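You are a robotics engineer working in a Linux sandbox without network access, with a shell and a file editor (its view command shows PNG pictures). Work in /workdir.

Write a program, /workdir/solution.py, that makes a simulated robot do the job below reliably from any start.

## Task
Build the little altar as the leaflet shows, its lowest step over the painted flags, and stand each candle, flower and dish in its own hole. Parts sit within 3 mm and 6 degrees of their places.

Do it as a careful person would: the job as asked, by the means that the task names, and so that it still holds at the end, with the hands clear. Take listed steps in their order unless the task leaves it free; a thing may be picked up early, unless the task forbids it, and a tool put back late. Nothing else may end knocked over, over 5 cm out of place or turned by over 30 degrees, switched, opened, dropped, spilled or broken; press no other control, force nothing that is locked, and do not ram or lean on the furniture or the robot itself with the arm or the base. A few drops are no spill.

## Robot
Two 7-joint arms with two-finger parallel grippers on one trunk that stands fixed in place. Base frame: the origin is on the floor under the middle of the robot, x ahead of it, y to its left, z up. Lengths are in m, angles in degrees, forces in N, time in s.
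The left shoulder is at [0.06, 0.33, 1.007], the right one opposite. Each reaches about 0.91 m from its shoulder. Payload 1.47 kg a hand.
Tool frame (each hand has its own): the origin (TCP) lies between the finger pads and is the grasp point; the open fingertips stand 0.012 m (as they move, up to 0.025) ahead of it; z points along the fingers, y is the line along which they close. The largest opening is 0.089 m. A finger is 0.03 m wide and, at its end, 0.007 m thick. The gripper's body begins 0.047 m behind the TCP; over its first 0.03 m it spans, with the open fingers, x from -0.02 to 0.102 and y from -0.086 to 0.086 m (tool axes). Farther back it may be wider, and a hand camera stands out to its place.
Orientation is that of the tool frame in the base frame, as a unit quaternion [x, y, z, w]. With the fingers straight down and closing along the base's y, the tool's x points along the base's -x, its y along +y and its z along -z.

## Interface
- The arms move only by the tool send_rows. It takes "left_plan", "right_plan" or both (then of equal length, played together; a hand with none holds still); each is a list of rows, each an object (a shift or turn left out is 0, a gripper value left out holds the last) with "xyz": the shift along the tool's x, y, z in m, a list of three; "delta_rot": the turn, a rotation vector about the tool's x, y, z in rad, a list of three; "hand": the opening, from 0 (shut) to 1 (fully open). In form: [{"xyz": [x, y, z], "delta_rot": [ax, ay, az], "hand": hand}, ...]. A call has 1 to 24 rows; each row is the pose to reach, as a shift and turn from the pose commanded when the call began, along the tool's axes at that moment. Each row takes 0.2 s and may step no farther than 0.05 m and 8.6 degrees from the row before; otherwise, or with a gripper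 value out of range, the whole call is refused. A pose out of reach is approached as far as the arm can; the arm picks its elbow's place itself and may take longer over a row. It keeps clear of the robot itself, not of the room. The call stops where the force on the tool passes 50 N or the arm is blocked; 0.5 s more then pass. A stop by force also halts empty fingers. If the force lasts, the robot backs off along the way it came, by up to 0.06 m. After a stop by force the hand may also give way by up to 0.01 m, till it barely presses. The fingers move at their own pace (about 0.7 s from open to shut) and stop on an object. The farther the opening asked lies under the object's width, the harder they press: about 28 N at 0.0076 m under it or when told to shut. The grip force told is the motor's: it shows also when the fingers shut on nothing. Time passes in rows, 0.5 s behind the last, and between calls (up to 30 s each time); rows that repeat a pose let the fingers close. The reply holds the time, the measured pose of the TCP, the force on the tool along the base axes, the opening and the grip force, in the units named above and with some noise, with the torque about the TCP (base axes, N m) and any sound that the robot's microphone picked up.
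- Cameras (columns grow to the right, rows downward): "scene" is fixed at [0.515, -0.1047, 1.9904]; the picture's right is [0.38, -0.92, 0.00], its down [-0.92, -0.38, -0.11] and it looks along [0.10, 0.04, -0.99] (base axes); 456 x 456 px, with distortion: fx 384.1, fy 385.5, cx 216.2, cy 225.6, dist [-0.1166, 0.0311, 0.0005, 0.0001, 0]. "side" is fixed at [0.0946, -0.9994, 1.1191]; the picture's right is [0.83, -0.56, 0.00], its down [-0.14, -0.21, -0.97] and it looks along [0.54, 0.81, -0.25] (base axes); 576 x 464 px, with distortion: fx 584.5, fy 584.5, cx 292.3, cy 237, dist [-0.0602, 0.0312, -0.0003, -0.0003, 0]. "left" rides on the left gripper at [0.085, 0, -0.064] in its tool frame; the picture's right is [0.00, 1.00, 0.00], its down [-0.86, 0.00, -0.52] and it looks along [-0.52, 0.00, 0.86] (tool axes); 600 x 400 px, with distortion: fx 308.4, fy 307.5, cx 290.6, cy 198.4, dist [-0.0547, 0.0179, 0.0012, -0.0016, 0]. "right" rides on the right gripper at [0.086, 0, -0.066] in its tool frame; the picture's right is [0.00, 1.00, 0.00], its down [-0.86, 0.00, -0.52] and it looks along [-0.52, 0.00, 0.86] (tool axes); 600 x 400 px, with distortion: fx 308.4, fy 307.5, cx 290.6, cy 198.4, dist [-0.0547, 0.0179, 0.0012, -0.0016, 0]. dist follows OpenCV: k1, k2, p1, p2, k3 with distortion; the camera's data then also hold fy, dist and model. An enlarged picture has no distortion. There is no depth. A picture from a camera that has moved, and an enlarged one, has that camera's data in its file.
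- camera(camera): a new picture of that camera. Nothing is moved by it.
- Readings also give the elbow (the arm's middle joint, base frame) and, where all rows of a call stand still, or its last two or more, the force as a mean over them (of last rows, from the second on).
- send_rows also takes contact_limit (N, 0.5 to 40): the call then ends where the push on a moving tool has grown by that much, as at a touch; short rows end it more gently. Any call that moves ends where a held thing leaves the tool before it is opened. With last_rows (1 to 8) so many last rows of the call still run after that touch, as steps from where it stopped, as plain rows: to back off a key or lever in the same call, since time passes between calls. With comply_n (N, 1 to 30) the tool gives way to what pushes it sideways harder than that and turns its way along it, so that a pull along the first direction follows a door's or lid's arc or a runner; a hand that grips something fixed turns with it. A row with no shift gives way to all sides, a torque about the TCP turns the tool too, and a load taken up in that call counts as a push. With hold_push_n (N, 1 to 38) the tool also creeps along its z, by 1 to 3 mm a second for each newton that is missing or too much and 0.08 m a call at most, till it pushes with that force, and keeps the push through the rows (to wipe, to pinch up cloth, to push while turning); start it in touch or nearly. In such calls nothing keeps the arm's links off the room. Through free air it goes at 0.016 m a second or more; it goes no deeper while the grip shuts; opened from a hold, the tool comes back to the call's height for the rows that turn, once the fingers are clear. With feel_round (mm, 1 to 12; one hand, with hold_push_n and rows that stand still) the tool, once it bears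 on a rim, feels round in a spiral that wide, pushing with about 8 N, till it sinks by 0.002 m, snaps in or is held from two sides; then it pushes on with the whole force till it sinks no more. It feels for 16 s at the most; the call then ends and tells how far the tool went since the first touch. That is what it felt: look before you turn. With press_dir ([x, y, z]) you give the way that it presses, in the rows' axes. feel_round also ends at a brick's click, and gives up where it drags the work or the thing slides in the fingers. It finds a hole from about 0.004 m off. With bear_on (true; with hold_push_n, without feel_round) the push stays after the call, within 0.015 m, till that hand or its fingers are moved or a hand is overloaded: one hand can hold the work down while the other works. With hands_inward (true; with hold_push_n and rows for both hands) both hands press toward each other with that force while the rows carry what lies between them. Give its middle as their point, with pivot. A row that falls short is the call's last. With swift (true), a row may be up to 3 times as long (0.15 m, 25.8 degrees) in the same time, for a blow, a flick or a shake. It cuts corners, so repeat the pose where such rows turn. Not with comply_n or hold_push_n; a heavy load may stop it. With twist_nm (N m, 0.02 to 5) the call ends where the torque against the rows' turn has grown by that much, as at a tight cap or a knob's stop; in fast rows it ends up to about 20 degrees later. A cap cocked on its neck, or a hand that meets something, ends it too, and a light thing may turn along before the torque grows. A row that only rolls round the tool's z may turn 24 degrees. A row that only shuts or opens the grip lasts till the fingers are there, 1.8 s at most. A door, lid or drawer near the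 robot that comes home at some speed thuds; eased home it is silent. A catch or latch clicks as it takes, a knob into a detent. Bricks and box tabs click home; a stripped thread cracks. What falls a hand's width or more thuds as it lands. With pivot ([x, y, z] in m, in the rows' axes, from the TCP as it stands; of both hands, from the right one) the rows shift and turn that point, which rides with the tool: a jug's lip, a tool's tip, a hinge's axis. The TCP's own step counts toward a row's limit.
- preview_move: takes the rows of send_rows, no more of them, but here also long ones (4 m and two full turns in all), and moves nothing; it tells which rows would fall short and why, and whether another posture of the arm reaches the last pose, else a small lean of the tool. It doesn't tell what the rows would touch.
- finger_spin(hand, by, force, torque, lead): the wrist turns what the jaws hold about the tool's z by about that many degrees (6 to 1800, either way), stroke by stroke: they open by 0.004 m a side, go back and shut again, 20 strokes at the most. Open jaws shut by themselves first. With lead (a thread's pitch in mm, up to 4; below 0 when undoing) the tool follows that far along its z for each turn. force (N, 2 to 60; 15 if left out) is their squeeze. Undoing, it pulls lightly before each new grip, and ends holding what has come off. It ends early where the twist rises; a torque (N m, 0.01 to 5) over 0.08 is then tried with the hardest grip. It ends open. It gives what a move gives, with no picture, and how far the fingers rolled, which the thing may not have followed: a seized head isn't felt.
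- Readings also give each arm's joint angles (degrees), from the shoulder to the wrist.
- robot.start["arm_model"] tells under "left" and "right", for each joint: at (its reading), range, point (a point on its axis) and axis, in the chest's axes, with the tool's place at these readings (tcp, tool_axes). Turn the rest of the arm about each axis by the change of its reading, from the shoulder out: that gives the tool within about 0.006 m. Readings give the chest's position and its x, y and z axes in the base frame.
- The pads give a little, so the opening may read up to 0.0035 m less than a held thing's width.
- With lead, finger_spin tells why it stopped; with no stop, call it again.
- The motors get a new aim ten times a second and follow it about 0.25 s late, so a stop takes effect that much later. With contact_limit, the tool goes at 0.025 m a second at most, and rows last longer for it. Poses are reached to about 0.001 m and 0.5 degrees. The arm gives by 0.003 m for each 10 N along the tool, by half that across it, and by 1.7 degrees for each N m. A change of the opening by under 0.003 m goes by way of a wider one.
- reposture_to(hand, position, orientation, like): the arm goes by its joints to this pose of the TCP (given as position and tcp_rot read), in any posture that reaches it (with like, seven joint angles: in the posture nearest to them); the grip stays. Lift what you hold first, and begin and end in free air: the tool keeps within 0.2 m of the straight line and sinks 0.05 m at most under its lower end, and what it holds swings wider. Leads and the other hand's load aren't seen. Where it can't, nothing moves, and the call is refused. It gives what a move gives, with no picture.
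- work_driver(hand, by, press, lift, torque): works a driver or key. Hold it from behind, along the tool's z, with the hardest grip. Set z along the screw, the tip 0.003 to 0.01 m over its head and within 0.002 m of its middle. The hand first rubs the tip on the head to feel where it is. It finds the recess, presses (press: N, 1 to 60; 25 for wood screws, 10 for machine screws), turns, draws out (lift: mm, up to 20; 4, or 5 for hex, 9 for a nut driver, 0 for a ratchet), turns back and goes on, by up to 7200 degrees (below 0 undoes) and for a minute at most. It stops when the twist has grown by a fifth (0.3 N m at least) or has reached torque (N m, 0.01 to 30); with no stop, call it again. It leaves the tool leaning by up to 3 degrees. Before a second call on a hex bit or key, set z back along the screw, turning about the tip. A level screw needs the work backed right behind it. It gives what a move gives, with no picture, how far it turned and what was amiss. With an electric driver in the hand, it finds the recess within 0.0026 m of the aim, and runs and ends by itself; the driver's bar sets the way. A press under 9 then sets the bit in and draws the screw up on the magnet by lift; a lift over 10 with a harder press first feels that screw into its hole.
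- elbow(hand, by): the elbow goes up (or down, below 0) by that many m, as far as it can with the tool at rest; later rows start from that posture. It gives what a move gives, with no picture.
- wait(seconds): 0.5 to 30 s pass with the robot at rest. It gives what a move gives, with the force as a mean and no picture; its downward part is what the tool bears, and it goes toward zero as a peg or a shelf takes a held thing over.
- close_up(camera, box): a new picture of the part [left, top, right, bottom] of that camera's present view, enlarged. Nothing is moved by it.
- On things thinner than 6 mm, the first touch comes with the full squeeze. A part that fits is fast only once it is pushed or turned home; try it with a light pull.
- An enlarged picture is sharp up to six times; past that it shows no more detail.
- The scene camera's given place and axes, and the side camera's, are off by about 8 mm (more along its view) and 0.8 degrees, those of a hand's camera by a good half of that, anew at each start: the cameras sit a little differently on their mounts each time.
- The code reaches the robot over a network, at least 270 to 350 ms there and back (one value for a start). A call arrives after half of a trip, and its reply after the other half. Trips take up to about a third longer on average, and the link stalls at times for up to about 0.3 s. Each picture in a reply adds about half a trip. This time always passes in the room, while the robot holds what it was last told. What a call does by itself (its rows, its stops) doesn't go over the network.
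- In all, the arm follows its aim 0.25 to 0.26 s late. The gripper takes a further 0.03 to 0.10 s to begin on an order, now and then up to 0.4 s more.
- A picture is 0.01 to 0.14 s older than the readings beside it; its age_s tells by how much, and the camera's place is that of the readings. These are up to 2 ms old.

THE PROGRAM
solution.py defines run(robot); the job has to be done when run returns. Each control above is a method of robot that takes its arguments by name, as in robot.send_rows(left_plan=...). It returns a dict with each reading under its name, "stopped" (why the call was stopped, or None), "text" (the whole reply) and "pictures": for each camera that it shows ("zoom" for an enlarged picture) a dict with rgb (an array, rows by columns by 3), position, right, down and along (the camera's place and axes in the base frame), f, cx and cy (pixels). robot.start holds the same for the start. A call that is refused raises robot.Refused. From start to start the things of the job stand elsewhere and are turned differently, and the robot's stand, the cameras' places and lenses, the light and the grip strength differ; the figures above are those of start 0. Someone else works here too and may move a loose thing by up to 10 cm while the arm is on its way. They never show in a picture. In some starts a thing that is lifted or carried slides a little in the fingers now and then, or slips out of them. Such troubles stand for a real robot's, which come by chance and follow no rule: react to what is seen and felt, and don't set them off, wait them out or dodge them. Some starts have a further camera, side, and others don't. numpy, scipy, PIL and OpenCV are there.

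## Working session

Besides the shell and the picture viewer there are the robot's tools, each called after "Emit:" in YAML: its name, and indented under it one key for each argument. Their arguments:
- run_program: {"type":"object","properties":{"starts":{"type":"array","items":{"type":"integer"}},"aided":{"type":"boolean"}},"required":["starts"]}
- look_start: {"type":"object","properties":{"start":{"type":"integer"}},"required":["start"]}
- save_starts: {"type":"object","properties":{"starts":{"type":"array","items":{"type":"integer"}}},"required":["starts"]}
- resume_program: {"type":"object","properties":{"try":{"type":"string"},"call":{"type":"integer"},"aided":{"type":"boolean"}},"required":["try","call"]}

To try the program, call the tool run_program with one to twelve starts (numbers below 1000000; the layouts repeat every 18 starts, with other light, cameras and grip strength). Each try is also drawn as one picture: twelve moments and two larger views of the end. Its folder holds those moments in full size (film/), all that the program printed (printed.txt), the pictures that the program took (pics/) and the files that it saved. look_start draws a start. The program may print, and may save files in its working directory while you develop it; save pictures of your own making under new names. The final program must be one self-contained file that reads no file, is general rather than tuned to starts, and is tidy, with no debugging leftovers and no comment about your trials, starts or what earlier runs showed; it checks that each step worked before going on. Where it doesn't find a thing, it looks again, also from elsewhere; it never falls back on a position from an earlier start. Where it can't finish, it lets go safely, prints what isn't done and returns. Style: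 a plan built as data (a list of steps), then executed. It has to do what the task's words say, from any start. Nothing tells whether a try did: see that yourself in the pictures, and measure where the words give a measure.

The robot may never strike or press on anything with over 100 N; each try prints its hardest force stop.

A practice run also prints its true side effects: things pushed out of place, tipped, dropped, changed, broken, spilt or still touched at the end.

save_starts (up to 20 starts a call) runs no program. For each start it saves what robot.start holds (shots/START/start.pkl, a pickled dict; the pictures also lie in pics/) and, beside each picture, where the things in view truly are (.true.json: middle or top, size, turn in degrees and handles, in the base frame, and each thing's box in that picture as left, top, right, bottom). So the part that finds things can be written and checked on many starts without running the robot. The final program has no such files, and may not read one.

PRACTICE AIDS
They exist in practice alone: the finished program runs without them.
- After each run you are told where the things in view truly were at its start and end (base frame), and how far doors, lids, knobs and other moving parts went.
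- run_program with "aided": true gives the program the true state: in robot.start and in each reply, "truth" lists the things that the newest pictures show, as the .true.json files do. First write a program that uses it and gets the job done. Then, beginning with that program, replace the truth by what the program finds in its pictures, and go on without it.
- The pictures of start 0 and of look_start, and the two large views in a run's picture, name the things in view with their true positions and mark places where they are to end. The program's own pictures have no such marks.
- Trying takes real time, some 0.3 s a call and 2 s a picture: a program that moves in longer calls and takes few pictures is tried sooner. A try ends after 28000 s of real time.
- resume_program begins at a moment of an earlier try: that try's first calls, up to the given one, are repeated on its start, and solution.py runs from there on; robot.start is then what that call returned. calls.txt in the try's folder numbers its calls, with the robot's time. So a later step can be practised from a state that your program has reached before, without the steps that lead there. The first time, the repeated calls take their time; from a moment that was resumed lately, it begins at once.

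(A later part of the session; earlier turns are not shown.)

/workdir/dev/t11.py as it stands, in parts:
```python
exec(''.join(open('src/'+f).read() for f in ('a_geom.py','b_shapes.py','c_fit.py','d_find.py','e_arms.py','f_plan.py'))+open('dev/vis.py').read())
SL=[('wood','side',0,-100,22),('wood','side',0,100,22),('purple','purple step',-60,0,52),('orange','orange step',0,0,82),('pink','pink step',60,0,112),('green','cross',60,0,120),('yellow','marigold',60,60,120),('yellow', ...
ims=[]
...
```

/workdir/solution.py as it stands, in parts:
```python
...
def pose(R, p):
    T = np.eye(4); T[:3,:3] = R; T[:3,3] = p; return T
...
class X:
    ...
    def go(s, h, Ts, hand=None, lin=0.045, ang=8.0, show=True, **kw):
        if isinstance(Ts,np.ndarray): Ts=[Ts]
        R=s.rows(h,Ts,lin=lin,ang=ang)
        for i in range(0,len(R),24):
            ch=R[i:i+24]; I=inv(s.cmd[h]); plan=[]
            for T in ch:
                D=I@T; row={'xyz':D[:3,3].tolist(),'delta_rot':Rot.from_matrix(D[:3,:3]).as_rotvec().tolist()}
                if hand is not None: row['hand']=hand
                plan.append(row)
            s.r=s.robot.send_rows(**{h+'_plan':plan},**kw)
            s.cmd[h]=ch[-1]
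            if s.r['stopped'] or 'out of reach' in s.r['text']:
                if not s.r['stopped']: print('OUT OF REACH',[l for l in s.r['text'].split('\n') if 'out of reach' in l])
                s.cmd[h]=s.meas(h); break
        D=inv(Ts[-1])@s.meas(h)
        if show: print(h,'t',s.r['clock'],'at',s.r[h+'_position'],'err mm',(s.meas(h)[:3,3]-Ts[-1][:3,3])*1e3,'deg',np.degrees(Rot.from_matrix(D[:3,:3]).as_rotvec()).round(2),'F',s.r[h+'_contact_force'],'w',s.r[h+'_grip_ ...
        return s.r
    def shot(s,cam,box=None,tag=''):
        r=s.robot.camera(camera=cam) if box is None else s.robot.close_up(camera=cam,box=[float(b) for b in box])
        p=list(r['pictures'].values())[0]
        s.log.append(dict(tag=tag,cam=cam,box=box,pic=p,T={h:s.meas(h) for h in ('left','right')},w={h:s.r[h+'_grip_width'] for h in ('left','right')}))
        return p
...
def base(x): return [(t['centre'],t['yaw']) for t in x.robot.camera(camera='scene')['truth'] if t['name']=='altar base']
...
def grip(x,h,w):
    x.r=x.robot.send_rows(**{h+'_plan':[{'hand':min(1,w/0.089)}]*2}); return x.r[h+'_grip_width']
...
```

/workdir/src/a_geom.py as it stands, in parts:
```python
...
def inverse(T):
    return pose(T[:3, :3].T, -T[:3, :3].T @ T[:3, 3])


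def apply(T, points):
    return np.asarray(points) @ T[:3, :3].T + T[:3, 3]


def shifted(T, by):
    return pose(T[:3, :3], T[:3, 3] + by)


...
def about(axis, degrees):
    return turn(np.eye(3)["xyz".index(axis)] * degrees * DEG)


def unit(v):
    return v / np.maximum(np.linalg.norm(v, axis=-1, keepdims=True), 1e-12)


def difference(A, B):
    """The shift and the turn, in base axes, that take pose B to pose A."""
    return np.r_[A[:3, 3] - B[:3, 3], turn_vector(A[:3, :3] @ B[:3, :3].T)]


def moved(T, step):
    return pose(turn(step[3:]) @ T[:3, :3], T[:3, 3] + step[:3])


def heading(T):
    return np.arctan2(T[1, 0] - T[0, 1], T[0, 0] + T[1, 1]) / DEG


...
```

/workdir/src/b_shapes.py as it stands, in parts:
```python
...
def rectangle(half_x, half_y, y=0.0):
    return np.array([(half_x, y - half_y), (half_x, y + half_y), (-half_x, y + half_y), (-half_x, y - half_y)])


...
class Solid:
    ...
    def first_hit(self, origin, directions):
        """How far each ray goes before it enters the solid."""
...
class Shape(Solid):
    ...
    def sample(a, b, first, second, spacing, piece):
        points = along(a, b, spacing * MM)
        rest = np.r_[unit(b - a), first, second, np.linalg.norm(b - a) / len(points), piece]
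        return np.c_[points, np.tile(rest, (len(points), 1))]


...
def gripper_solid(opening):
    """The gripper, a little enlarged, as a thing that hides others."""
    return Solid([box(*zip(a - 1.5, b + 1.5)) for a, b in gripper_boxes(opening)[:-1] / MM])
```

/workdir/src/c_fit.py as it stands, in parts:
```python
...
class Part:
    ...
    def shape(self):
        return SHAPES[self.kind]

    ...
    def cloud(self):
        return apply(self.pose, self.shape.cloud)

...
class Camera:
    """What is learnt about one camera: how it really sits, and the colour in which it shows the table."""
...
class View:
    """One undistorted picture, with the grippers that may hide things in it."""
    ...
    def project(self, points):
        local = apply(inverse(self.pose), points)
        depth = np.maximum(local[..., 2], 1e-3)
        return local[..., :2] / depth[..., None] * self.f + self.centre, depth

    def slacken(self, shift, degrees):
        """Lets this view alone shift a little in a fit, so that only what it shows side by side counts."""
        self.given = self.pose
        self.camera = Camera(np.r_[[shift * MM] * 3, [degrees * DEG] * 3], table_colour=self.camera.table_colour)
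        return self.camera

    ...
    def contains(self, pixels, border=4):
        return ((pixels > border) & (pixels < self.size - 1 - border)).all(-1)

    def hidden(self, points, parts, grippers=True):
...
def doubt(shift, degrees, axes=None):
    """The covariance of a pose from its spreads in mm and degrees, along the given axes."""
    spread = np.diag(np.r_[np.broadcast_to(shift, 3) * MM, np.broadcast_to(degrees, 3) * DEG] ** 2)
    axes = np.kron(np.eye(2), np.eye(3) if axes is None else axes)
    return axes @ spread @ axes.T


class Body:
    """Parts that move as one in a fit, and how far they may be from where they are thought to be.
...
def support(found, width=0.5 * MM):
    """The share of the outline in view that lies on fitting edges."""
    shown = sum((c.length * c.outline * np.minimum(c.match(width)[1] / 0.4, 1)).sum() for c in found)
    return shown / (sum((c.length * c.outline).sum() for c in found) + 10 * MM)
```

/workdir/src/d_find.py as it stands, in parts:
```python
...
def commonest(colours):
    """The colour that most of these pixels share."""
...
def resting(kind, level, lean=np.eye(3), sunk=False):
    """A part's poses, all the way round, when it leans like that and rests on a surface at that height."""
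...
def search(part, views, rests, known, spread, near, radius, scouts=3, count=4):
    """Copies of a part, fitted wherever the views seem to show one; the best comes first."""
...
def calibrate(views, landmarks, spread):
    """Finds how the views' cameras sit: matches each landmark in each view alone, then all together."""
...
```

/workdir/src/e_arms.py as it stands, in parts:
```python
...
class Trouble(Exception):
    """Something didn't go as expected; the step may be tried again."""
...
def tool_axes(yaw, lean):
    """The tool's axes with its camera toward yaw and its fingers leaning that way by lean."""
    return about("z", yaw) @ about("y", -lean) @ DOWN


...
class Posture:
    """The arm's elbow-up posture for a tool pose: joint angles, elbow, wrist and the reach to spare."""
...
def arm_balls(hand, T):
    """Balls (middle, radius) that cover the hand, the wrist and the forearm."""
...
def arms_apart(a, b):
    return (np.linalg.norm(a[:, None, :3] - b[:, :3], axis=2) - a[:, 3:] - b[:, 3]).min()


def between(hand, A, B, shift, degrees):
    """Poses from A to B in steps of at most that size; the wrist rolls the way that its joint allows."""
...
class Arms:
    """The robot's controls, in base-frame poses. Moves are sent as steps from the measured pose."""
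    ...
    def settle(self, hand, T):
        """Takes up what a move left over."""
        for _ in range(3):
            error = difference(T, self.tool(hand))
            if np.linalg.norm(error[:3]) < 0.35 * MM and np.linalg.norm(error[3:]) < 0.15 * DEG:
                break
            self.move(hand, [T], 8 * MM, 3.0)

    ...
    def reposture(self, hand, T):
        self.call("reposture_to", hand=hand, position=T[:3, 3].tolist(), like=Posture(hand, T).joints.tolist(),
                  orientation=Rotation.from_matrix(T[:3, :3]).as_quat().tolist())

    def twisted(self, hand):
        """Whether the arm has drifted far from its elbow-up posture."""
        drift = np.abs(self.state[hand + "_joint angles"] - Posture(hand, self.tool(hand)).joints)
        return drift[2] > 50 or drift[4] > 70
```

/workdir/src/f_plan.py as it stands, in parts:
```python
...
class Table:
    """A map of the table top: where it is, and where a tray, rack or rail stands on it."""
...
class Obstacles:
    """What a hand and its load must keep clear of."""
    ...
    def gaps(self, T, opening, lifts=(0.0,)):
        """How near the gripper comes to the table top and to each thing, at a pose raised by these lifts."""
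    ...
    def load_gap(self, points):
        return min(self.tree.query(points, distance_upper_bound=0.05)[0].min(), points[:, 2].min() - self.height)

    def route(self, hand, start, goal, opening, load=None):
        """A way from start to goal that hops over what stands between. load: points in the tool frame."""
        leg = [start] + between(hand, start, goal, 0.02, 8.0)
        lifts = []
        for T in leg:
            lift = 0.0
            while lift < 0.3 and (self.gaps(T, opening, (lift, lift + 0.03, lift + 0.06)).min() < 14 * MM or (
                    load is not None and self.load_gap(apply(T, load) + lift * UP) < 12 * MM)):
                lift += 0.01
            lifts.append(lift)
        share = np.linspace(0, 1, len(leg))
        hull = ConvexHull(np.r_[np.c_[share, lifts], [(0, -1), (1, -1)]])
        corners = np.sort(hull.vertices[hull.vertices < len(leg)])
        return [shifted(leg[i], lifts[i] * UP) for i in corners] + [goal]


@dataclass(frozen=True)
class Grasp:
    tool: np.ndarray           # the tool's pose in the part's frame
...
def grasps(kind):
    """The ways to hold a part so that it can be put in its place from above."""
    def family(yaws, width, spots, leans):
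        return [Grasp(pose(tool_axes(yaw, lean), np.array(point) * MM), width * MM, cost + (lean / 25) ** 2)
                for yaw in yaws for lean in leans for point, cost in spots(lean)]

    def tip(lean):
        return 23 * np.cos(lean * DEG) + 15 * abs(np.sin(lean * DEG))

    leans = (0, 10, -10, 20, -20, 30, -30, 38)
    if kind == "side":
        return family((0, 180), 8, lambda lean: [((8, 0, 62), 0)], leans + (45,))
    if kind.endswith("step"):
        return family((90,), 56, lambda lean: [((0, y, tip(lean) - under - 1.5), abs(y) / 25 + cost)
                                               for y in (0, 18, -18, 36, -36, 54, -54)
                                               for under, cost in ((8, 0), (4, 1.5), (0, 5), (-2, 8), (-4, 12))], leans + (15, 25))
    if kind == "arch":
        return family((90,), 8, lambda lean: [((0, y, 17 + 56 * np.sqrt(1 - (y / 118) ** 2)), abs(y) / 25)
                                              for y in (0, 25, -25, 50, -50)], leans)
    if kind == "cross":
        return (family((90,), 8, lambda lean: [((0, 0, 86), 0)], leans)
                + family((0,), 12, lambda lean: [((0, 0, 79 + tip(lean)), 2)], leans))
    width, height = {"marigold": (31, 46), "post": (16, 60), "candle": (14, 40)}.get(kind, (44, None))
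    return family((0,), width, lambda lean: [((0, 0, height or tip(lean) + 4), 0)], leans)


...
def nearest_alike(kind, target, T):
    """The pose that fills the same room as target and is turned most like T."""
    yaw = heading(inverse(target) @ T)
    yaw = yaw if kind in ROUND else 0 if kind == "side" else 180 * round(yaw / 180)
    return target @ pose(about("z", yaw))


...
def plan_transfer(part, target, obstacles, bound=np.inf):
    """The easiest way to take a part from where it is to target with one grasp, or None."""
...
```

View /workdir/v/a.png

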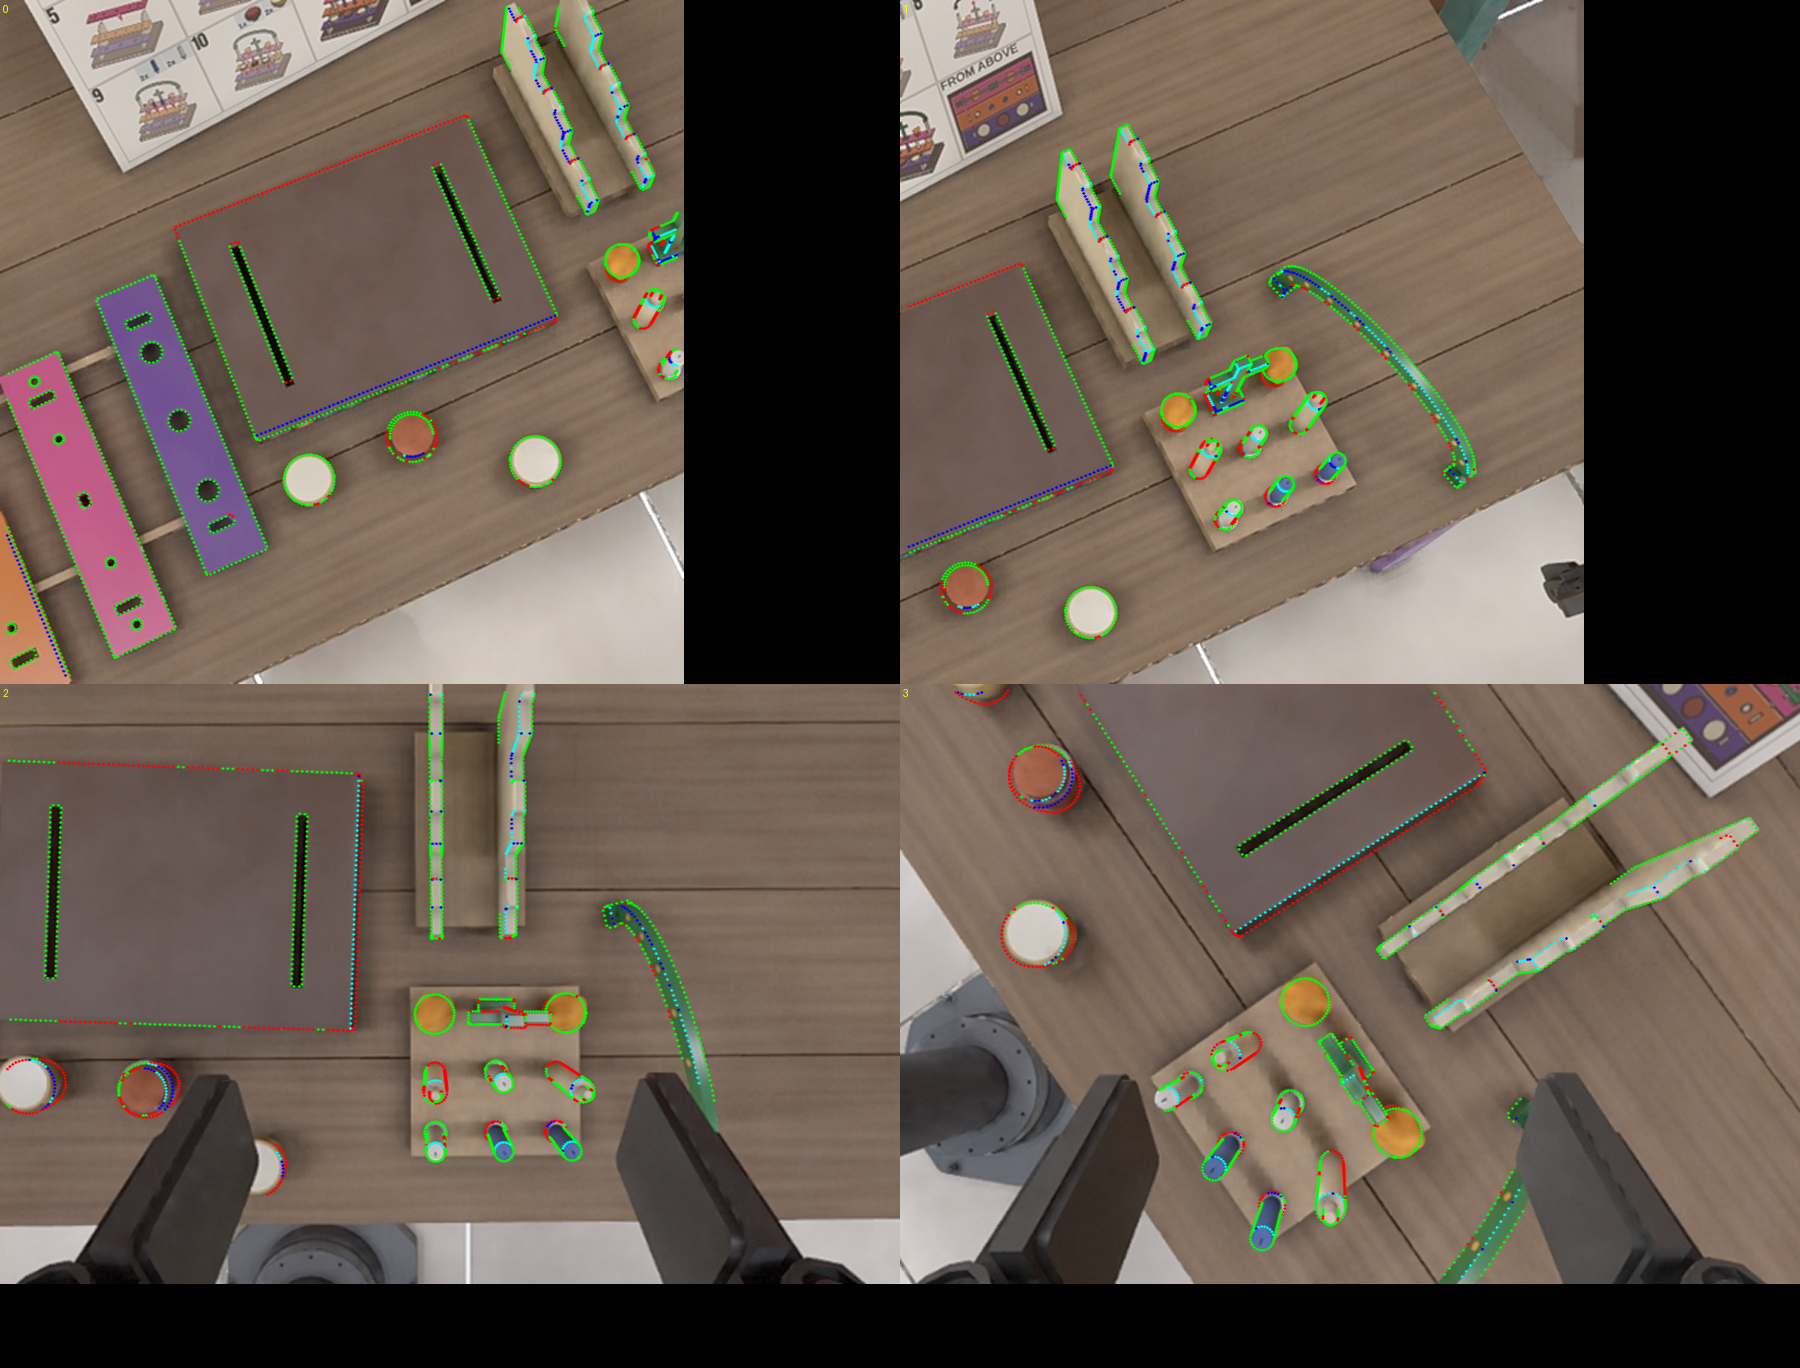

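```bash
cd /workdir && cat > src/g_world.py <<'EOF'


# ---------------------------------------------------------------- the hands among the things

TABLE_HEIGHT = 0.74        # a first guess; the survey measures it
WORKSPACE = np.array([0.73, 0.0, TABLE_HEIGHT])
HOME = {hand: pose(tool_axes(0, 10), (0.42, 0.42 * SIGN[hand], 1.05)) for hand in HANDS}

# How far a part goes into or onto what carries it, and what that is.
DEPTH = {kind: (8 if "step" in kind else {"side": 18, "bowl": 6, "pot": 6}.get(kind, 12)) * MM for kind in SHAPES}
CARRIER = {"side": "base", "purple step": "side", "orange step": "side", "pink step": "side",
           "cross": "pink step", "marigold": "pink step", "post": "pink step", "arch": "post",
           "candle": "orange step", "bowl": "purple step", "pot": "purple step"}


@dataclass(frozen=True)
class Slot:
    """A place on the altar: mm from the table under the base's middle; the painted flags are toward -x."""
    colour: str
    kind: str
    place: tuple

    def __str__(self):
        return f"{self.kind if 'step' in self.kind else self.colour + ' ' + self.kind} at {self.place}"


def patch(point, radius):
    """The corners of a level square round a point."""
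    return point + np.c_[rectangle(radius, radius), np.zeros(4)]


class World:
    """Where the parts and the hands are, and moves and pictures that take account of them."""

    def __init__(self, robot):
        self.arms = Arms(robot)
        self.cameras = {name: Camera() for name in (*HANDS, "scene")}
        self.lenses = {name: View(robot.start["pictures"][name], self.cameras[name]) for name in self.cameras}
        self.eyes = {hand: inverse(self.arms.tool(hand)) @ self.lenses[hand].given for hand in HANDS}
        self.table = self.base = None
        self.parts, self.mounted = [], {}
        self.held = {}         # hand: (part, its pose in the tool frame)

    @property
    def altar(self):
        return [self.base, *self.mounted.values()]

    @property
    def loose(self):
        return [part for part in self.parts if part not in self.altar]

    def seat(self, slot):
        return self.base.pose @ pose(None, np.array(slot.place) * MM)

    def others(self, *parts):
        return [part for part in self.parts if part not in parts]

    def obstacles(self, *but):
        return Obstacles(self.table, self.others(*but))

    def follow(self):
        """Brings the held parts along with their hands."""
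        for hand, (part, in_hand) in self.held.items():
            part.pose = self.arms.tool(hand) @ in_hand

    def lens(self, name, tool=None):
        """A camera's whole view, without a picture; for a hand's camera, with the tool as it is or at that pose."""
        lens = self.lenses[name]
        if name in HANDS:
            lens.given = (self.arms.tool(name) if tool is None else tool) @ self.eyes[name]
        return lens

    def shoot(self, name, points=None, margin=0.015):
        """Takes a picture, enlarged to hold these points and a margin round them."""
        self.follow()
        lens = self.lens(name)
        low, high = np.zeros(2), lens.size - 1.0
        if points is not None:
            pixels, depth = lens.project(points)
            spare = (margin * lens.f / depth)[:, None]
            low, high = np.clip((pixels - spare).min(0), low, high), np.clip((pixels + spare).max(0), low, high)
        half = np.clip(((high - low) / lens.size).max(), 1 / 5, 0.99) * lens.size / 2
        middle = np.clip((low + high) / 2, half, lens.size - half)
        reply = self.arms.call("close_up", camera=name, box=np.r_[middle - half, middle + half].tolist())
        blockers = [(gripper_solid(self.arms.opening(hand)), self.arms.tool(hand)) for hand in HANDS]
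        return View(reply["pictures"]["zoom"], self.cameras[name], blockers)

    def vantages(self, hand, point, leans, distances):
        """The tool poses within reach that have a point in the middle of the hand's picture, with their strain."""
        eye, found = self.eyes[hand], []
        for yaw, lean, distance in itertools.product(range(-180, 180, 15), leans, distances):
            axes = tool_axes(yaw, lean)
            T = pose(axes, point - axes @ (eye[:3, 3] + distance * eye[:3, 2]))
            found.append((Posture(hand, T).strain, T))
        return [(strain, T) for strain, T in found if strain < 6]

    def way(self, hand, goal, opening, start=None):
        """A route for a hand and its load, and how near it comes to the other arm."""
        start = self.arms.tool(hand) if start is None else start
        part, in_hand = self.held.get(hand, (None, None))
        load = None if part is None else apply(in_hand, part.shape.cloud)
        self.follow()
        way = self.obstacles(part).route(hand, start, goal, opening, load) if self.table else [start, goal, goal]
        other = arm_balls(OTHER[hand], self.arms.tool(OTHER[hand]))
        poses = [T for A, B in zip([start] + way, way) for T in between(hand, A, B, 0.04, 15)]
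        return way, min(arms_apart(arm_balls(hand, T), other) for T in poses)

    def travel(self, hand, goal, opening=None):
        """Goes up, over and down to a pose; the way down ends at a touch."""
        if self.arms.twisted(hand) and goal is not HOME[hand]:
            self.go_home(hand)
        width = max(self.arms.opening(hand), opening or 0)
        way, apart = self.way(hand, goal, width)
        if apart < 10 * MM and goal is not HOME[hand] and OTHER[hand] not in self.held:
            self.go_home(OTHER[hand])
        self.move(hand, way[:1], 0.015)
        self.move(hand, way[1:-1], 0.03 if hand in self.held else 0.045, opening=opening)
        if way[-2][2, 3] > goal[2, 3] + 2 * MM:
            self.arms.settle(hand, way[-2])
            self.move(hand, [goal], 5 * MM, contact_limit=7)

    def move(self, hand, way, shift, degrees=7.5, **options):
        """Moves through some poses; a stop on the way is a trouble."""
        error = difference(way[0], self.arms.tool(hand))
        if len(way) > 1 or np.linalg.norm(error[:3]) > 1 * MM or np.linalg.norm(error[3:]) > 0.5 * DEG:
            stopped = self.arms.move(hand, way, shift, degrees, **options)
            self.follow()
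            if stopped:
                raise Trouble(f"the {hand} hand was stopped: {stopped}")

    def go_home(self, hand):
        self.travel(hand, HOME[hand])
        if self.arms.twisted(hand):
            self.arms.reposture(hand, HOME[hand])

    def look_round(self, hand, point, count, radius=None):
        """Pictures of a place from straight above and from as many different sides as the hand can reach."""
        choice = self.vantages(hand, point, (-5, 10, 31, 42), (0.30, 0.35, 0.40))
        floor = max([point[2] + 0.17] + [part.cloud[:, 2].max() + 0.06 for part in self.parts])
        choice = [(strain, T) for strain, T in choice if T[2, 3] > floor]
        chosen = []
        while choice and len(chosen) < count:
            def merit(strain, T):
                sight = T[:3, :3] @ self.eyes[hand][:3, 2]
                if not chosen:
                    return 5 * T[2, 3] - 10 * sight[2] - 0.3 * strain
                apart = [np.linalg.norm(difference(T, B)[3:]) / 3
                         + np.linalg.norm(sight - B[:3, :3] @ self.eyes[hand][:3, 2]) for B in chosen]
                return min(apart) - 0.1 * strain
            chosen.append(max(choice, key=lambda option: merit(*option))[1])
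        views = {}
        for index in np.argsort([Posture(hand, T).joints[6] for T in chosen]):
            self.travel(hand, chosen[index], FULL_OPENING)
            self.arms.call("wait", seconds=0.5)
            views[index] = self.shoot(hand, None if radius is None else patch(point, radius))
        return [views[index] for index in sorted(views)]

    def watch(self, hand, point, probes):
        """Brings the other hand's camera to where it sees the probes from the side of this hand's camera."""
        watcher, tool = OTHER[hand], self.arms.tool(hand)
        own = unit((point - (tool @ self.eyes[hand])[:3, 3])[:2])
        solids = [(p.shape, p.pose) for p in self.parts] + [(gripper_solid(self.arms.opening(hand)), tool)]
        balls, obstacles, options = arm_balls(hand, tool), self.obstacles(), []
        for strain, T in self.vantages(watcher, point, (-32, -22, -12, 0), (0.25, 0.30, 0.36, 0.43)):
            eye = (T @ self.eyes[watcher])[:3, 3]
            sight, distance = unit(point - eye), np.linalg.norm(point - eye)
            if arms_apart(arm_balls(watcher, T), balls) > 25 * MM and obstacles.gaps(T, FULL_OPENING).min() > 20 * MM:
                rays, length = unit(probes - eye), np.linalg.norm(probes - eye, axis=1)
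                hit = np.min([solid.first_hit(apply(inverse(P), eye), rays @ P[:3, :3]) for solid, P in solids], axis=0)
                aside = sight[0] * own[1] - sight[1] * own[0]
                options.append((3 * (hit < length - 12 * MM).mean() - 2 * aside ** 2 + 3 * distance + 0.15 * strain, T))
        for _, T in sorted(options, key=lambda option: option[0])[:12]:
            direct = not self.arms.twisted(watcher) and self.way(watcher, T, FULL_OPENING)[1] > 12 * MM
            if direct or self.way(watcher, T, FULL_OPENING, HOME[watcher])[1] > 12 * MM:
                if not direct:
                    self.go_home(watcher)
                self.travel(watcher, T, FULL_OPENING)
                return True
        return False
EOF
cat > src/h_sight.py <<'EOF'


# ---------------------------------------------------------------- keeping track of the parts

# The kit, in the order in which it is looked for: colour, kind, number, height as laid out (mm).
KIT = [("brown", "base", 1, 0), ("purple", "purple step", 1, 12), ("pink", "pink step", 1, 12),
       ("orange", "orange step", 1, 12), ("wood", "side", 2, 20), ("yellow", "marigold", 2, 16),
       ("green", "arch", 1, 0), ("green", "cross", 1, 16), ("blue", "candle", 2, 16), ("cream", "bowl", 2, 6),
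       ("red", "pot", 1, 6), ("white", "candle", 2, 16), ("wood", "post", 2, 16)]
SEEN = 0.33                # the least support with which a part counts as seen


def spread(part, shift):
    """How far a resting part may be from where it is thought to be."""
    if "step" in part.kind:
        return doubt(shift, [1, 5, 3], part.pose[:3, :3])
    return doubt(shift, [0.005, 0.005, 3] if part.kind == "base" else [0.03, 0.03, 6])


class Sight(World):
    """Finds the parts and measures them again before they are touched."""

    def survey(self):
        """Finds the whole kit, how the cameras sit and where the table is free."""
        self.table, self.parts = None, []
        for hand in HANDS:
            self.arms.reposture(hand, HOME[hand])
        above = [self.shoot("scene", patch(WORKSPACE + [0, y, 0], 0.215)) for y in (0.3, -0.03, -0.36)]
        rounds = []
        for hand, y in (("right", -0.27), ("left", 0.17)):
            rounds.append(self.look_round(hand, WORKSPACE + [0, y, 0.02], 5))
            self.go_home(hand)
        close = [view for pair in zip(*rounds) for view in pair]
        self.learn_table_colour(above + close)
        found = []
        for colour, kind, _, height in KIT[:4]:
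            rests = resting(kind, TABLE_HEIGHT + height * MM, sunk=True)
            copies = [copy for view in above for copy in search(
                Part(colour, kind), [view], rests, found, doubt([9, 9, 3], [0.01, 0.01, 5]), WORKSPACE, 0.7, count=2)]
            if not copies:
                raise Trouble(f"no {kind} in sight")
            found.append(max(copies, key=lambda copy: copy.support))
        self.cameras["scene"].doubt = 2 * Camera().doubt
        for _ in range(2):
            calibrate(above + close, found, lambda part: spread(part, 30))
        self.base, level = found[0], found[0].pose[2, 3]
        for colour, kind, number, height in KIT[4:]:
            copies = search(Part(colour, kind), close, resting(kind, level + height * MM, sunk=True), found,
                            doubt([6, 6, 4], [0.03, 0.03, 6]), WORKSPACE, 0.7, scouts=4, count=number + 1)
            note(colour, kind, [round(copy.support, 2) for copy in copies[:number + 1]])  # DEV
            found += [copy for copy in copies[:number] if copy.support > 0.25]
        fit(above + close, [Body([part], spread(part, 8)) for part in found], found, 3 * MM, list(self.cameras.values()))
        note("survey", [(p.kind[:4], round(p.support, 2)) for p in found])  # DEV
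        self.parts = found
        self.table = Table(self.base.pose[2, 3], above + close, found)
        self.face_flags(close)

    def learn_table_colour(self, views):
        grid = np.stack(np.mgrid[-34:38, -120:110, :1], -1).reshape(-1, 3) * 5 * MM + WORKSPACE
        for camera in self.cameras.values():
            colours = []
            for view in (view for view in views if view.camera is camera):
                pixels = view.project(grid)[0]
                colours.append(sample(view.rgb, pixels)[view.contains(pixels) & ~view.hidden(grid, [])])
            camera.table_colour = commonest(np.vstack(colours))

    def face_flags(self, views):
        """Turns the base's frame so that its -x is toward the face with the painted flags."""
        painted = {}
        for side in (-1, 1):
            face = apply(self.base.pose, np.stack(np.mgrid[:1, -120:121:2, 6:18:2], -1).reshape(-1, 3) * MM
                         + [side * 0.105, 0, 0])
            for view in views:
                if unit(view.pose[:3, 3] - face.mean(0)) @ self.base.pose[:3, 0] * side > 0.15:
                    pixels = view.project(face)[0]
                    shown = view.contains(pixels) & ~view.hidden(face, self.others(self.base))
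                    logs = np.log(sample(view.rgb, pixels)[shown] / view.camera.table_colour + 0.1)
                    painted.setdefault(side, []).extend(np.ptp(logs, axis=1) > 0.35)
        share = {side: np.mean(painted[side]) if len(painted.get(side, ())) > 100 else 0.08 for side in (-1, 1)}
        note("flags", share)  # DEV
        if share[1] > share[-1]:
            self.base.pose = self.base.pose @ pose(about("z", 180))

    def refit(self, part, views):
        """Measures a loose part where it is thought to be; tells whether it is there."""
        trial = Part(part.colour, part.kind, part.pose.copy(), part.sunk)
        covariance = doubt([4, 4, 1], 0.01) + spread(part, 0.1) / 4
        fit(views, [Body([trial], covariance)], self.others(part), 6 * MM)
        note("refit", part.kind, round(trial.support, 2), change(trial.pose, part.pose))  # DEV
        if trial.support > SEEN:
            part.pose, part.support = trial.pose, trial.support
        return trial.support > SEEN

    def altar_body(self, parts, shift=4, degrees=2):
        return Body(parts, doubt([shift, shift, 0.7], [0.01, 0.01, degrees]), self.altar)

    def refit_altar(self, views, reach=8 * MM):
        """Measures the altar where it is thought to be; tells whether it is there."""
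        body, before = self.altar_body(self.altar[:6]), [part.pose for part in self.altar]
        found = fit(views, [body], self.parts, reach)
        note("altar", round(support(found), 2), change(body.pose, body.prior))  # DEV
        if support(found) < SEEN:
            for part, T in zip(self.altar, before):
                part.pose = T
        return support(found) >= SEEN

    def find_again(self, part):
        """Looks for a part that isn't where it was, first near there and then all over the table."""
        for hand in HANDS:
            self.go_home(hand)
        near = np.r_[part.middle[:2], self.table.height + 0.02]
        hand = "left" if near[1] > 0 else "right"
        views = self.look_round(hand, near, 3, 0.17)
        level = part.pose[2, 3] if part.sunk else self.table.height + DEPTH[part.kind]
        rests = resting(part.kind, level, sunk=True)
        known = self.others(*(self.altar if part is self.base else [part]))
        copies = search(part, views, rests, known, spread(part, 6), near, 0.25)
        note("find", part.kind, [(round(c.support, 2), change(c.pose, part.pose)) for c in copies[:3]])  # DEV
        if not copies or copies[0].support < SEEN:
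            raise Trouble(f"the {part.colour} {part.kind} isn't to be seen")
        if part is self.base:
            self.altar_body([part]).move(difference(nearest_alike("base", copies[0].pose, part.pose), part.pose))
        else:
            part.pose = copies[0].pose

    def gauge(self, hand, slot, watched):
        """Measures the held part and its seat side by side, in the pictures of both hands."""
        part = self.held[hand][0]
        carriers = [p for p in self.altar if p.kind == CARRIER[part.kind]]
        self.follow()
        points = np.vstack([part.cloud, apply(self.seat(slot), part.shape.cloud), patch(self.seat(slot)[:3, 3], 0.035)])
        views = [self.shoot(name, points) for name in (hand, OTHER[hand])[:1 + watched]]
        cameras = [view.slacken(*slack) for view, slack in zip(views, ((0.5, 0.15), (1.5, 0.3)))]
        tool = self.arms.tool(hand)
        bodies = [Body([part], doubt([3, 0.7, 3], [0.7, 3, 0.7], tool[:3, :3])), self.altar_body(carriers)]
        found = fit(views, bodies, self.parts, 6 * MM, cameras)
        carried = support([contour for contour in found if contour.part is not part])
        note("gauge", round(part.support, 2), change(part.pose, bodies[0].prior), round(carried, 2), change(bodies[1].pose, bodies[1].prior))  # DEV
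        keep("gauge", views, self.parts)  # DEV
        self.held[hand] = part, inverse(tool) @ part.pose
        return part.support > SEEN and carried > SEEN

    def misfit(self, part, slot, views):
        """How far a part sits from its seat, in mm and degrees; infinite if it isn't seen there."""
        seat = nearest_alike(part.kind, self.seat(slot), part.pose)
        trial = Part(part.colour, part.kind, seat.copy())
        carriers = [p for p in self.altar if p.kind == CARRIER[part.kind]]
        cameras = [view.slacken(1.0, 0.2) for view in views]
        bodies = [Body([trial], doubt([1.5, 1.5, 3], 2)), self.altar_body(carriers, 2, 1)]
        fit(views, bodies, self.others(part) + [trial], 5 * MM, cameras)
        error = difference(trial.pose, nearest_alike(part.kind, self.seat(slot), trial.pose))
        note("misfit", round(trial.support, 2), change(trial.pose, nearest_alike(part.kind, self.seat(slot), trial.pose)))  # DEV
        keep("misfit", views, self.others(part) + [trial])  # DEV
        if trial.support < SEEN:
            return trial, np.inf, np.inf
        return trial, np.linalg.norm(error[:3]) / MM, np.linalg.norm(error[3:]) / DEG
EOF
cat > src/i_job.py <<'EOF'


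# ---------------------------------------------------------------- building

class Builder(Sight):
    """Carries out the steps of the plan."""

    def take(self, part, target):
        """Looks at a part from just above and shuts the fingers on it, ready to bring it to target."""
        for _ in range(4):
            transfer = plan_transfer(part, target(), self.obstacles(part))
            if transfer is None:
                raise Trouble(f"no way to hold the {part.kind} is within reach")
            hand, before = transfer.hand, part.pose
            note("take", part.kind, hand, round(transfer.cost, 1), describe(hand, transfer.pick), describe(hand, transfer.place))  # DEV
            over = transfer.pick @ pose(None, (0, 0, -0.05))
            self.travel(hand, self.obstacles().cleared(shifted(over, 0.02 * UP), transfer.grasp.wide), transfer.grasp.wide)
            self.arms.call("wait", seconds=0.5)
            views = [self.shoot(hand, part.cloud, 0.04)]
            if not (self.refit_altar(views) if part in self.altar else self.refit(part, views)):
                keep("lost", views, self.parts)  # DEV
                self.find_again(self.base if part in self.altar else part)
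            elif np.linalg.norm(part.middle - apply(before, part.shape.middle)) < 8 * MM:
                break
        else:
            raise Trouble(f"the {part.kind} isn't where it seems to be")
        transfer.pick = nearest_alike(part.kind, part.pose, before) @ inverse(before) @ transfer.pick
        self.travel(hand, transfer.pick, transfer.grasp.wide)
        width = self.arms.grip(hand, 0)
        note("grip", width, self.arms.state[hand + "_contact_force"], change(self.arms.tool(hand), transfer.pick))  # DEV
        if abs(width - transfer.grasp.width) > 3.5 * MM:
            self.arms.grip(hand, transfer.grasp.wide)
            raise Trouble(f"the fingers shut to {width / MM:.0f} mm on the {part.kind}")
        self.transfer = transfer
        return transfer

    def lift(self, transfer):
        hand, part = transfer.hand, transfer.part
        self.held[hand] = part, inverse(transfer.pick) @ part.pose
        self.move(hand, [shifted(self.arms.tool(hand), (DEPTH[part.kind] + 0.012) * UP)], 4 * MM, contact_limit=20)
        part.sunk = False

    def holding(self, target):
        """The tool's pose with which the held part is at target."""
        part, in_hand = self.held[self.transfer.hand]
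        return nearest_alike(part.kind, target, self.transfer.place @ in_hand) @ inverse(in_hand)

    def lower(self, hand, seated, limit):
        """Goes straight down, to a touch; tells how far over its seat the held part stays."""
        self.arms.move(hand, [shifted(seated, -4 * MM * UP)], 2 * MM, contact_limit=limit)
        self.follow()
        note("lower", change(self.arms.tool(hand), seated), self.arms.state[hand + "_contact_force"], self.arms.state["stopped"])  # DEV
        return self.arms.tool(hand)[2, 3] - seated[2, 3]

    def release(self, hand):
        """Opens the fingers a little and draws them up till they are clear."""
        self.held.pop(hand, None)
        opening = self.arms.grip(hand, self.arms.opening(hand) + 9 * MM)
        self.move(hand, [self.obstacles().cleared(shifted(self.arms.tool(hand), 0.02 * UP), opening)], 8 * MM)

    def mount(self, slot):
        """Puts a part into its slot, and checks that it sits there."""
        if not self.held:
            fitting = [part for part in self.loose if (part.colour, part.kind) == (slot.colour, slot.kind)]
            plans = [plan_transfer(part, self.seat(slot), self.obstacles(part)) for part in fitting]
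            if not any(plans):
                raise Trouble("no part for it is within reach")
            self.lift(self.take(min(filter(None, plans), key=lambda plan: plan.cost).part, lambda: self.seat(slot)))
        hand, part, depth = self.transfer.hand, self.transfer.part, DEPTH[slot.kind]
        self.travel(hand, shifted(self.holding(self.seat(slot)), (depth + 0.014) * UP))
        probes = np.vstack([part.cloud, apply(self.seat(slot), part.shape.cloud)])
        probes = probes[probes[:, 2] > self.seat(slot)[2, 3] - MM][::9]
        watched = self.watch(hand, self.seat(slot)[:3, 3] + 0.02 * UP, probes)
        note("watch", watched, describe(OTHER[hand], self.arms.tool(OTHER[hand])))  # DEV
        for _ in range(4):
            self.arms.call("wait", seconds=0.5)
            if not self.gauge(hand, slot, watched):
                raise Trouble("the part and its seat aren't both in sight")
            seated = self.holding(self.seat(slot))
            self.move(hand, [shifted(seated, (depth + 0.012) * UP)], 8 * MM, 2.0)
            self.arms.settle(hand, shifted(seated, (depth + 0.005) * UP))
            gap = self.lower(hand, seated, 5)
            if gap > 1.2 * MM:
                gap = self.lower(hand, seated, 8)
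            if gap < 2 * MM:
                break
            self.move(hand, [shifted(seated, (depth + 0.007) * UP)], 5 * MM)
        else:
            raise Trouble("the part won't go in")
        part.pose, part.sunk = nearest_alike(part.kind, self.seat(slot), part.pose), True
        self.release(hand)
        self.arms.call("wait", seconds=0.5)
        points = np.vstack([part.cloud, patch(part.pose[:3, 3], 0.035)])
        seen, shift, degrees = self.misfit(part, slot, [self.shoot(name, points) for name in (hand, OTHER[hand])[:1 + watched]])
        if shift > 2.5 or degrees > 5:
            part.pose = seen.pose
            raise Trouble(f"the part sits {shift:.1f} mm and {degrees:.1f} degrees off")
        part.pose = nearest_alike(part.kind, self.seat(slot), part.pose)
        self.mounted[slot] = part

    def base_goal(self):
        """Where both hands reach all over the base: square at the table's near edge, with room at its sides."""
        room = self.table.room([part for part in self.loose if part.kind not in ("bowl", "pot")])
        options = []
        for y in np.arange(-0.16, 0.1, 0.005):
            column = self.table.ground[:, self.table.index(np.array([0, y]))[1]]
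            edge = self.table.cells[column.argmax(), 0, 0]
            T = nearest_alike("base", pose(None, (edge + 0.112, y, self.table.height)), self.base.pose)
            beside = apply(T, self.base.shape.cloud[np.abs(self.base.shape.cloud[:, 0]) < 0.085])
            options.append((abs(y + 0.06) + 3 * max(0, 0.03 - room[self.table.index(beside)].min()), T))
        return min(options, key=lambda option: option[0])[1]

    def park(self, part, swept):
        """Sets a part down on a free spot outside the swept cells."""
        table = self.table
        free = ((table.room(self.others(part)) > 0.06) & (table.distance(swept) > 0.06)
                & (table.distance(~table.ground) > 0.05) & (table.cells[..., 0] < 0.72))
        spots = table.cells[::3, ::3][free[::3, ::3]]
        spots = spots[np.argsort(np.linalg.norm(spots - part.pose[:2, 3], axis=1) + spots[:, 0])]
        obstacles, plans = self.obstacles(part), []
        while len(spots) and len(plans) < 4:
            target = pose(None, (*spots[0], table.height + DEPTH[part.kind]))
            plans.append((plan_transfer(part, target, obstacles), target))
            spots = spots[np.linalg.norm(spots - spots[0], axis=1) > 0.06]
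        plans = [(plan.cost + 8 * np.linalg.norm(T[:3, 3] - part.pose[:3, 3]), T) for plan, T in plans if plan]
        if not plans:
            raise Trouble(f"there is no room for the {part.kind}")
        target = min(plans, key=lambda plan: plan[0])[1]
        note("park", part.kind, target[:2, 3])  # DEV
        self.lift(self.take(part, lambda: target))
        self.set_down(target)

    def set_down(self, target):
        hand, part = self.transfer.hand, self.transfer.part
        seated = self.holding(target)
        self.travel(hand, shifted(seated, 0.012 * UP))
        self.lower(hand, seated, 4)
        part.pose, part.sunk = target, True
        self.release(hand)

    def draw_base(self, _=None):
        """Slides the base within reach by its first side, after setting aside the dishes in its way."""
        goal, handle = self.base_goal(), self.altar[1]
        note("goal", goal[:3, 3], change(goal, self.base.pose))  # DEV
        for _ in range(3):
            error = difference(goal, self.base.pose)
            if np.linalg.norm(error[:2]) < 9 * MM and abs(error[5]) < 3 * DEG:
                return
            skins = [apply(moved(self.base.pose, share * error), self.base.shape.skin) for share in np.linspace(0, 1, 12)]
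            swept = self.table.near(skins, 4 * MM)
            distance = self.table.distance(swept)
            for part in self.loose:
                if part.kind in ("bowl", "pot") and distance[self.table.index(part.cloud)].min() < 0.02:
                    self.park(part, swept)
            transfer = self.take(handle, lambda: goal @ inverse(self.base.pose) @ handle.pose)
            hand, change_of_pose = transfer.hand, goal @ inverse(self.base.pose)
            start = self.arms.tool(hand)
            stopped = self.arms.move(hand, [change_of_pose @ start], 5 * MM, 1.0, contact_limit=20)
            reached = self.arms.tool(hand) @ inverse(start) @ self.base.pose
            reached = pose(about("z", heading(reached)), (*reached[:2, 3], self.base.pose[2, 3]))
            self.altar_body([self.base]).move(difference(reached, self.base.pose))
            note("drawn", stopped, change(reached, goal))  # DEV
            self.release(hand)
            if not self.refit_altar(self.look_round(hand, self.base.middle, 2, 0.17), 15 * MM):
                self.find_again(self.base)
        raise Trouble("the base doesn't come near")

    def finish(self, _=None):
        for hand in HANDS:
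            self.go_home(hand)


# ---------------------------------------------------------------- the job

PLAN = [
    ("survey",),
    ("mount", Slot("wood", "side", (0, -100, 22))),
    ("draw_base",),
    ("mount", Slot("wood", "side", (0, 100, 22))),
    ("mount", Slot("purple", "purple step", (-60, 0, 52))),
    ("mount", Slot("orange", "orange step", (0, 0, 82))),
    ("mount", Slot("pink", "pink step", (60, 0, 112))),
    ("mount", Slot("green", "cross", (60, 0, 120))),
    ("mount", Slot("yellow", "marigold", (60, 60, 120))),
    ("mount", Slot("yellow", "marigold", (60, -60, 120))),
    ("mount", Slot("wood", "post", (60, 118, 120))),
    ("mount", Slot("wood", "post", (60, -118, 120))),
    ("mount", Slot("green", "arch", (60, 0, 190))),
    ("mount", Slot("white", "candle", (0, 72, 90))),
    ("mount", Slot("blue", "candle", (0, 24, 90))),
    ("mount", Slot("blue", "candle", (0, -24, 90))),
    ("mount", Slot("white", "candle", (0, -72, 90))),
    ("mount", Slot("cream", "bowl", (-60, 68, 60))),
    ("mount", Slot("red", "pot", (-60, 0, 60))),
    ("mount", Slot("cream", "bowl", (-60, -68, 60))),
    ("finish",),
]


def run(robot):
    robot = recorded(robot)  # DEV
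    builder = Builder(robot)
    for action, *arguments in PLAN:
        note("==", action, *arguments)  # DEV
        for _ in range(3):
            try:
                getattr(builder, action)(*arguments)
                break
            except Trouble as trouble:
                note("TROUBLE", trouble)  # DEV
                print(action, *arguments, "-", trouble)
        else:
            print("Not done from here on:", action, *arguments)
            return
    print("The altar is built.")
EOF
cat > dev/hooks.py <<'EOF'

# ---- DEV hooks
import pickle, time, os, glob, traceback
np.set_printoptions(precision=3, suppress=True, linewidth=200)
DEV = dict(clock=0.0, calls=0, pics=0, out=None, t0=time.time())
def note(*a):
    line = '[%d p%d %.0fs c%.0f] ' % (DEV['calls'], DEV['pics'], DEV['clock'], time.process_time()) + ' '.join(str(x) for x in a).replace('np.float64', '').replace('np.float32', '')
    if DEV.get('echo'): print(line)
    else:
        with open('log.txt', 'a') as f: f.write(line + '\n')
def change(A, B):
    d = difference(A, B); return '(%.1f %.1f %.1f|%.1f %.1f %.1f)' % (*(d[:3] / MM), *(d[3:] / DEG))
def describe(h, T):
    P = Posture(h, T)
    return '<%.3f %.3f %.3f yaw%.0f lean%.0f sp%.0f q%s>' % (*T[:3, 3], np.degrees(np.arctan2(-T[0, 1], T[1, 1])) % 360 - 180, np.degrees(np.arcsin(T[2, 0])), P.spare / MM, P.joints[4:].round().astype(int))
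def keep(tag, views, parts):
    if DEV.get('keep'): DEV['keep'](tag, views, parts)
class Recorder:
    def __init__(self, robot):
        self.robot, self.start, self.Refused = robot, robot.start, robot.Refused
        self.save = not DEV.get('echo')
        self.put(('start', {}, robot.start))
    def put(self, entry):
        if self.save:
            n, kw, r = entry
            if isinstance(r, dict) and n != 'start': r = dict(r, pictures={k: {a: b for a, b in p.items() if a != 'rgb'} for k, p in r.get('pictures', {}).items()})
            with open('calls.pkl', 'ab') as f: pickle.dump((n, kw, r), f)
    def __getattr__(self, name):
        def call(**kw):
            try: r = getattr(self.robot, name)(**kw)
            except self.Refused as e:
                self.put((name, kw, str(e))); note('REFUSED', name, e); raise
            DEV['calls'] += 1; DEV['clock'] = r.get('clock', DEV['clock']); DEV['pics'] += bool(r.get('pictures'))
            self.put((name, kw, r))
            if r.get('stopped') and 'contact_limit' not in kw: note('STOP', r['stopped'])
            for l in r['text'].split('\n'):
                if 'sound' in l.lower() or 'out of reach' in l: note('TEXT', l[:200])
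            return r
        return call
def recorded(robot): return Recorder(robot)
EOF
cat > build.sh <<'EOF'
#!/bin/bash
# ./build.sh dev|final
cd /workdir
if [ "$1" = final ]; then cat src/[a-z]_*.py | grep -v '# DEV$' > solution.py
else cat src/[a-z]_*.py dev/hooks.py > solution.py; fi
python3 -m py_compile solution.py && wc -l solution.py
EOF
chmod +x build.sh
python3 - <<'EOF'
import re
p='/workdir/src/f_plan.py'; s=open(p).read()
old=s[s.index("    def route(self"):s.index("@dataclass(frozen=True)\nclass Grasp")]
new='''    def lift(self, T, opening, load=None):
        """How far a pose must be raised for the gripper and its load (points in the tool frame) to be clear."""
        lift = 0.0
        while lift < 0.3 and (self.gaps(T, opening, (lift, lift + 0.03, lift + 0.06)).min() < 14 * MM or (
                load is not None and self.load_gap(apply(T, load) + lift * UP) < 12 * MM)):
            lift += 0.01
        return lift

    def cleared(self, T, opening):
        return shifted(T, self.lift(T, opening) * UP)

    def route(self, hand, start, goal, opening, load=None):
        """A way from start to goal that hops over what stands between."""
        leg = [start] + between(hand, start, goal, 0.02, 8.0)
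        lifts = [self.lift(T, opening, load) for T in leg]
        hull = ConvexHull(np.r_[np.c_[np.linspace(0, 1, len(leg)), lifts], [(0, -1), (1, -1)]])
        corners = np.sort(hull.vertices[hull.vertices < len(leg)])
        return [shifted(leg[i], lifts[i] * UP) for i in corners] + [goal]


'''
open(p,'w').write(s.replace(old,new))
EOF
./build.sh dev
```

```text
1630 solution.py
```

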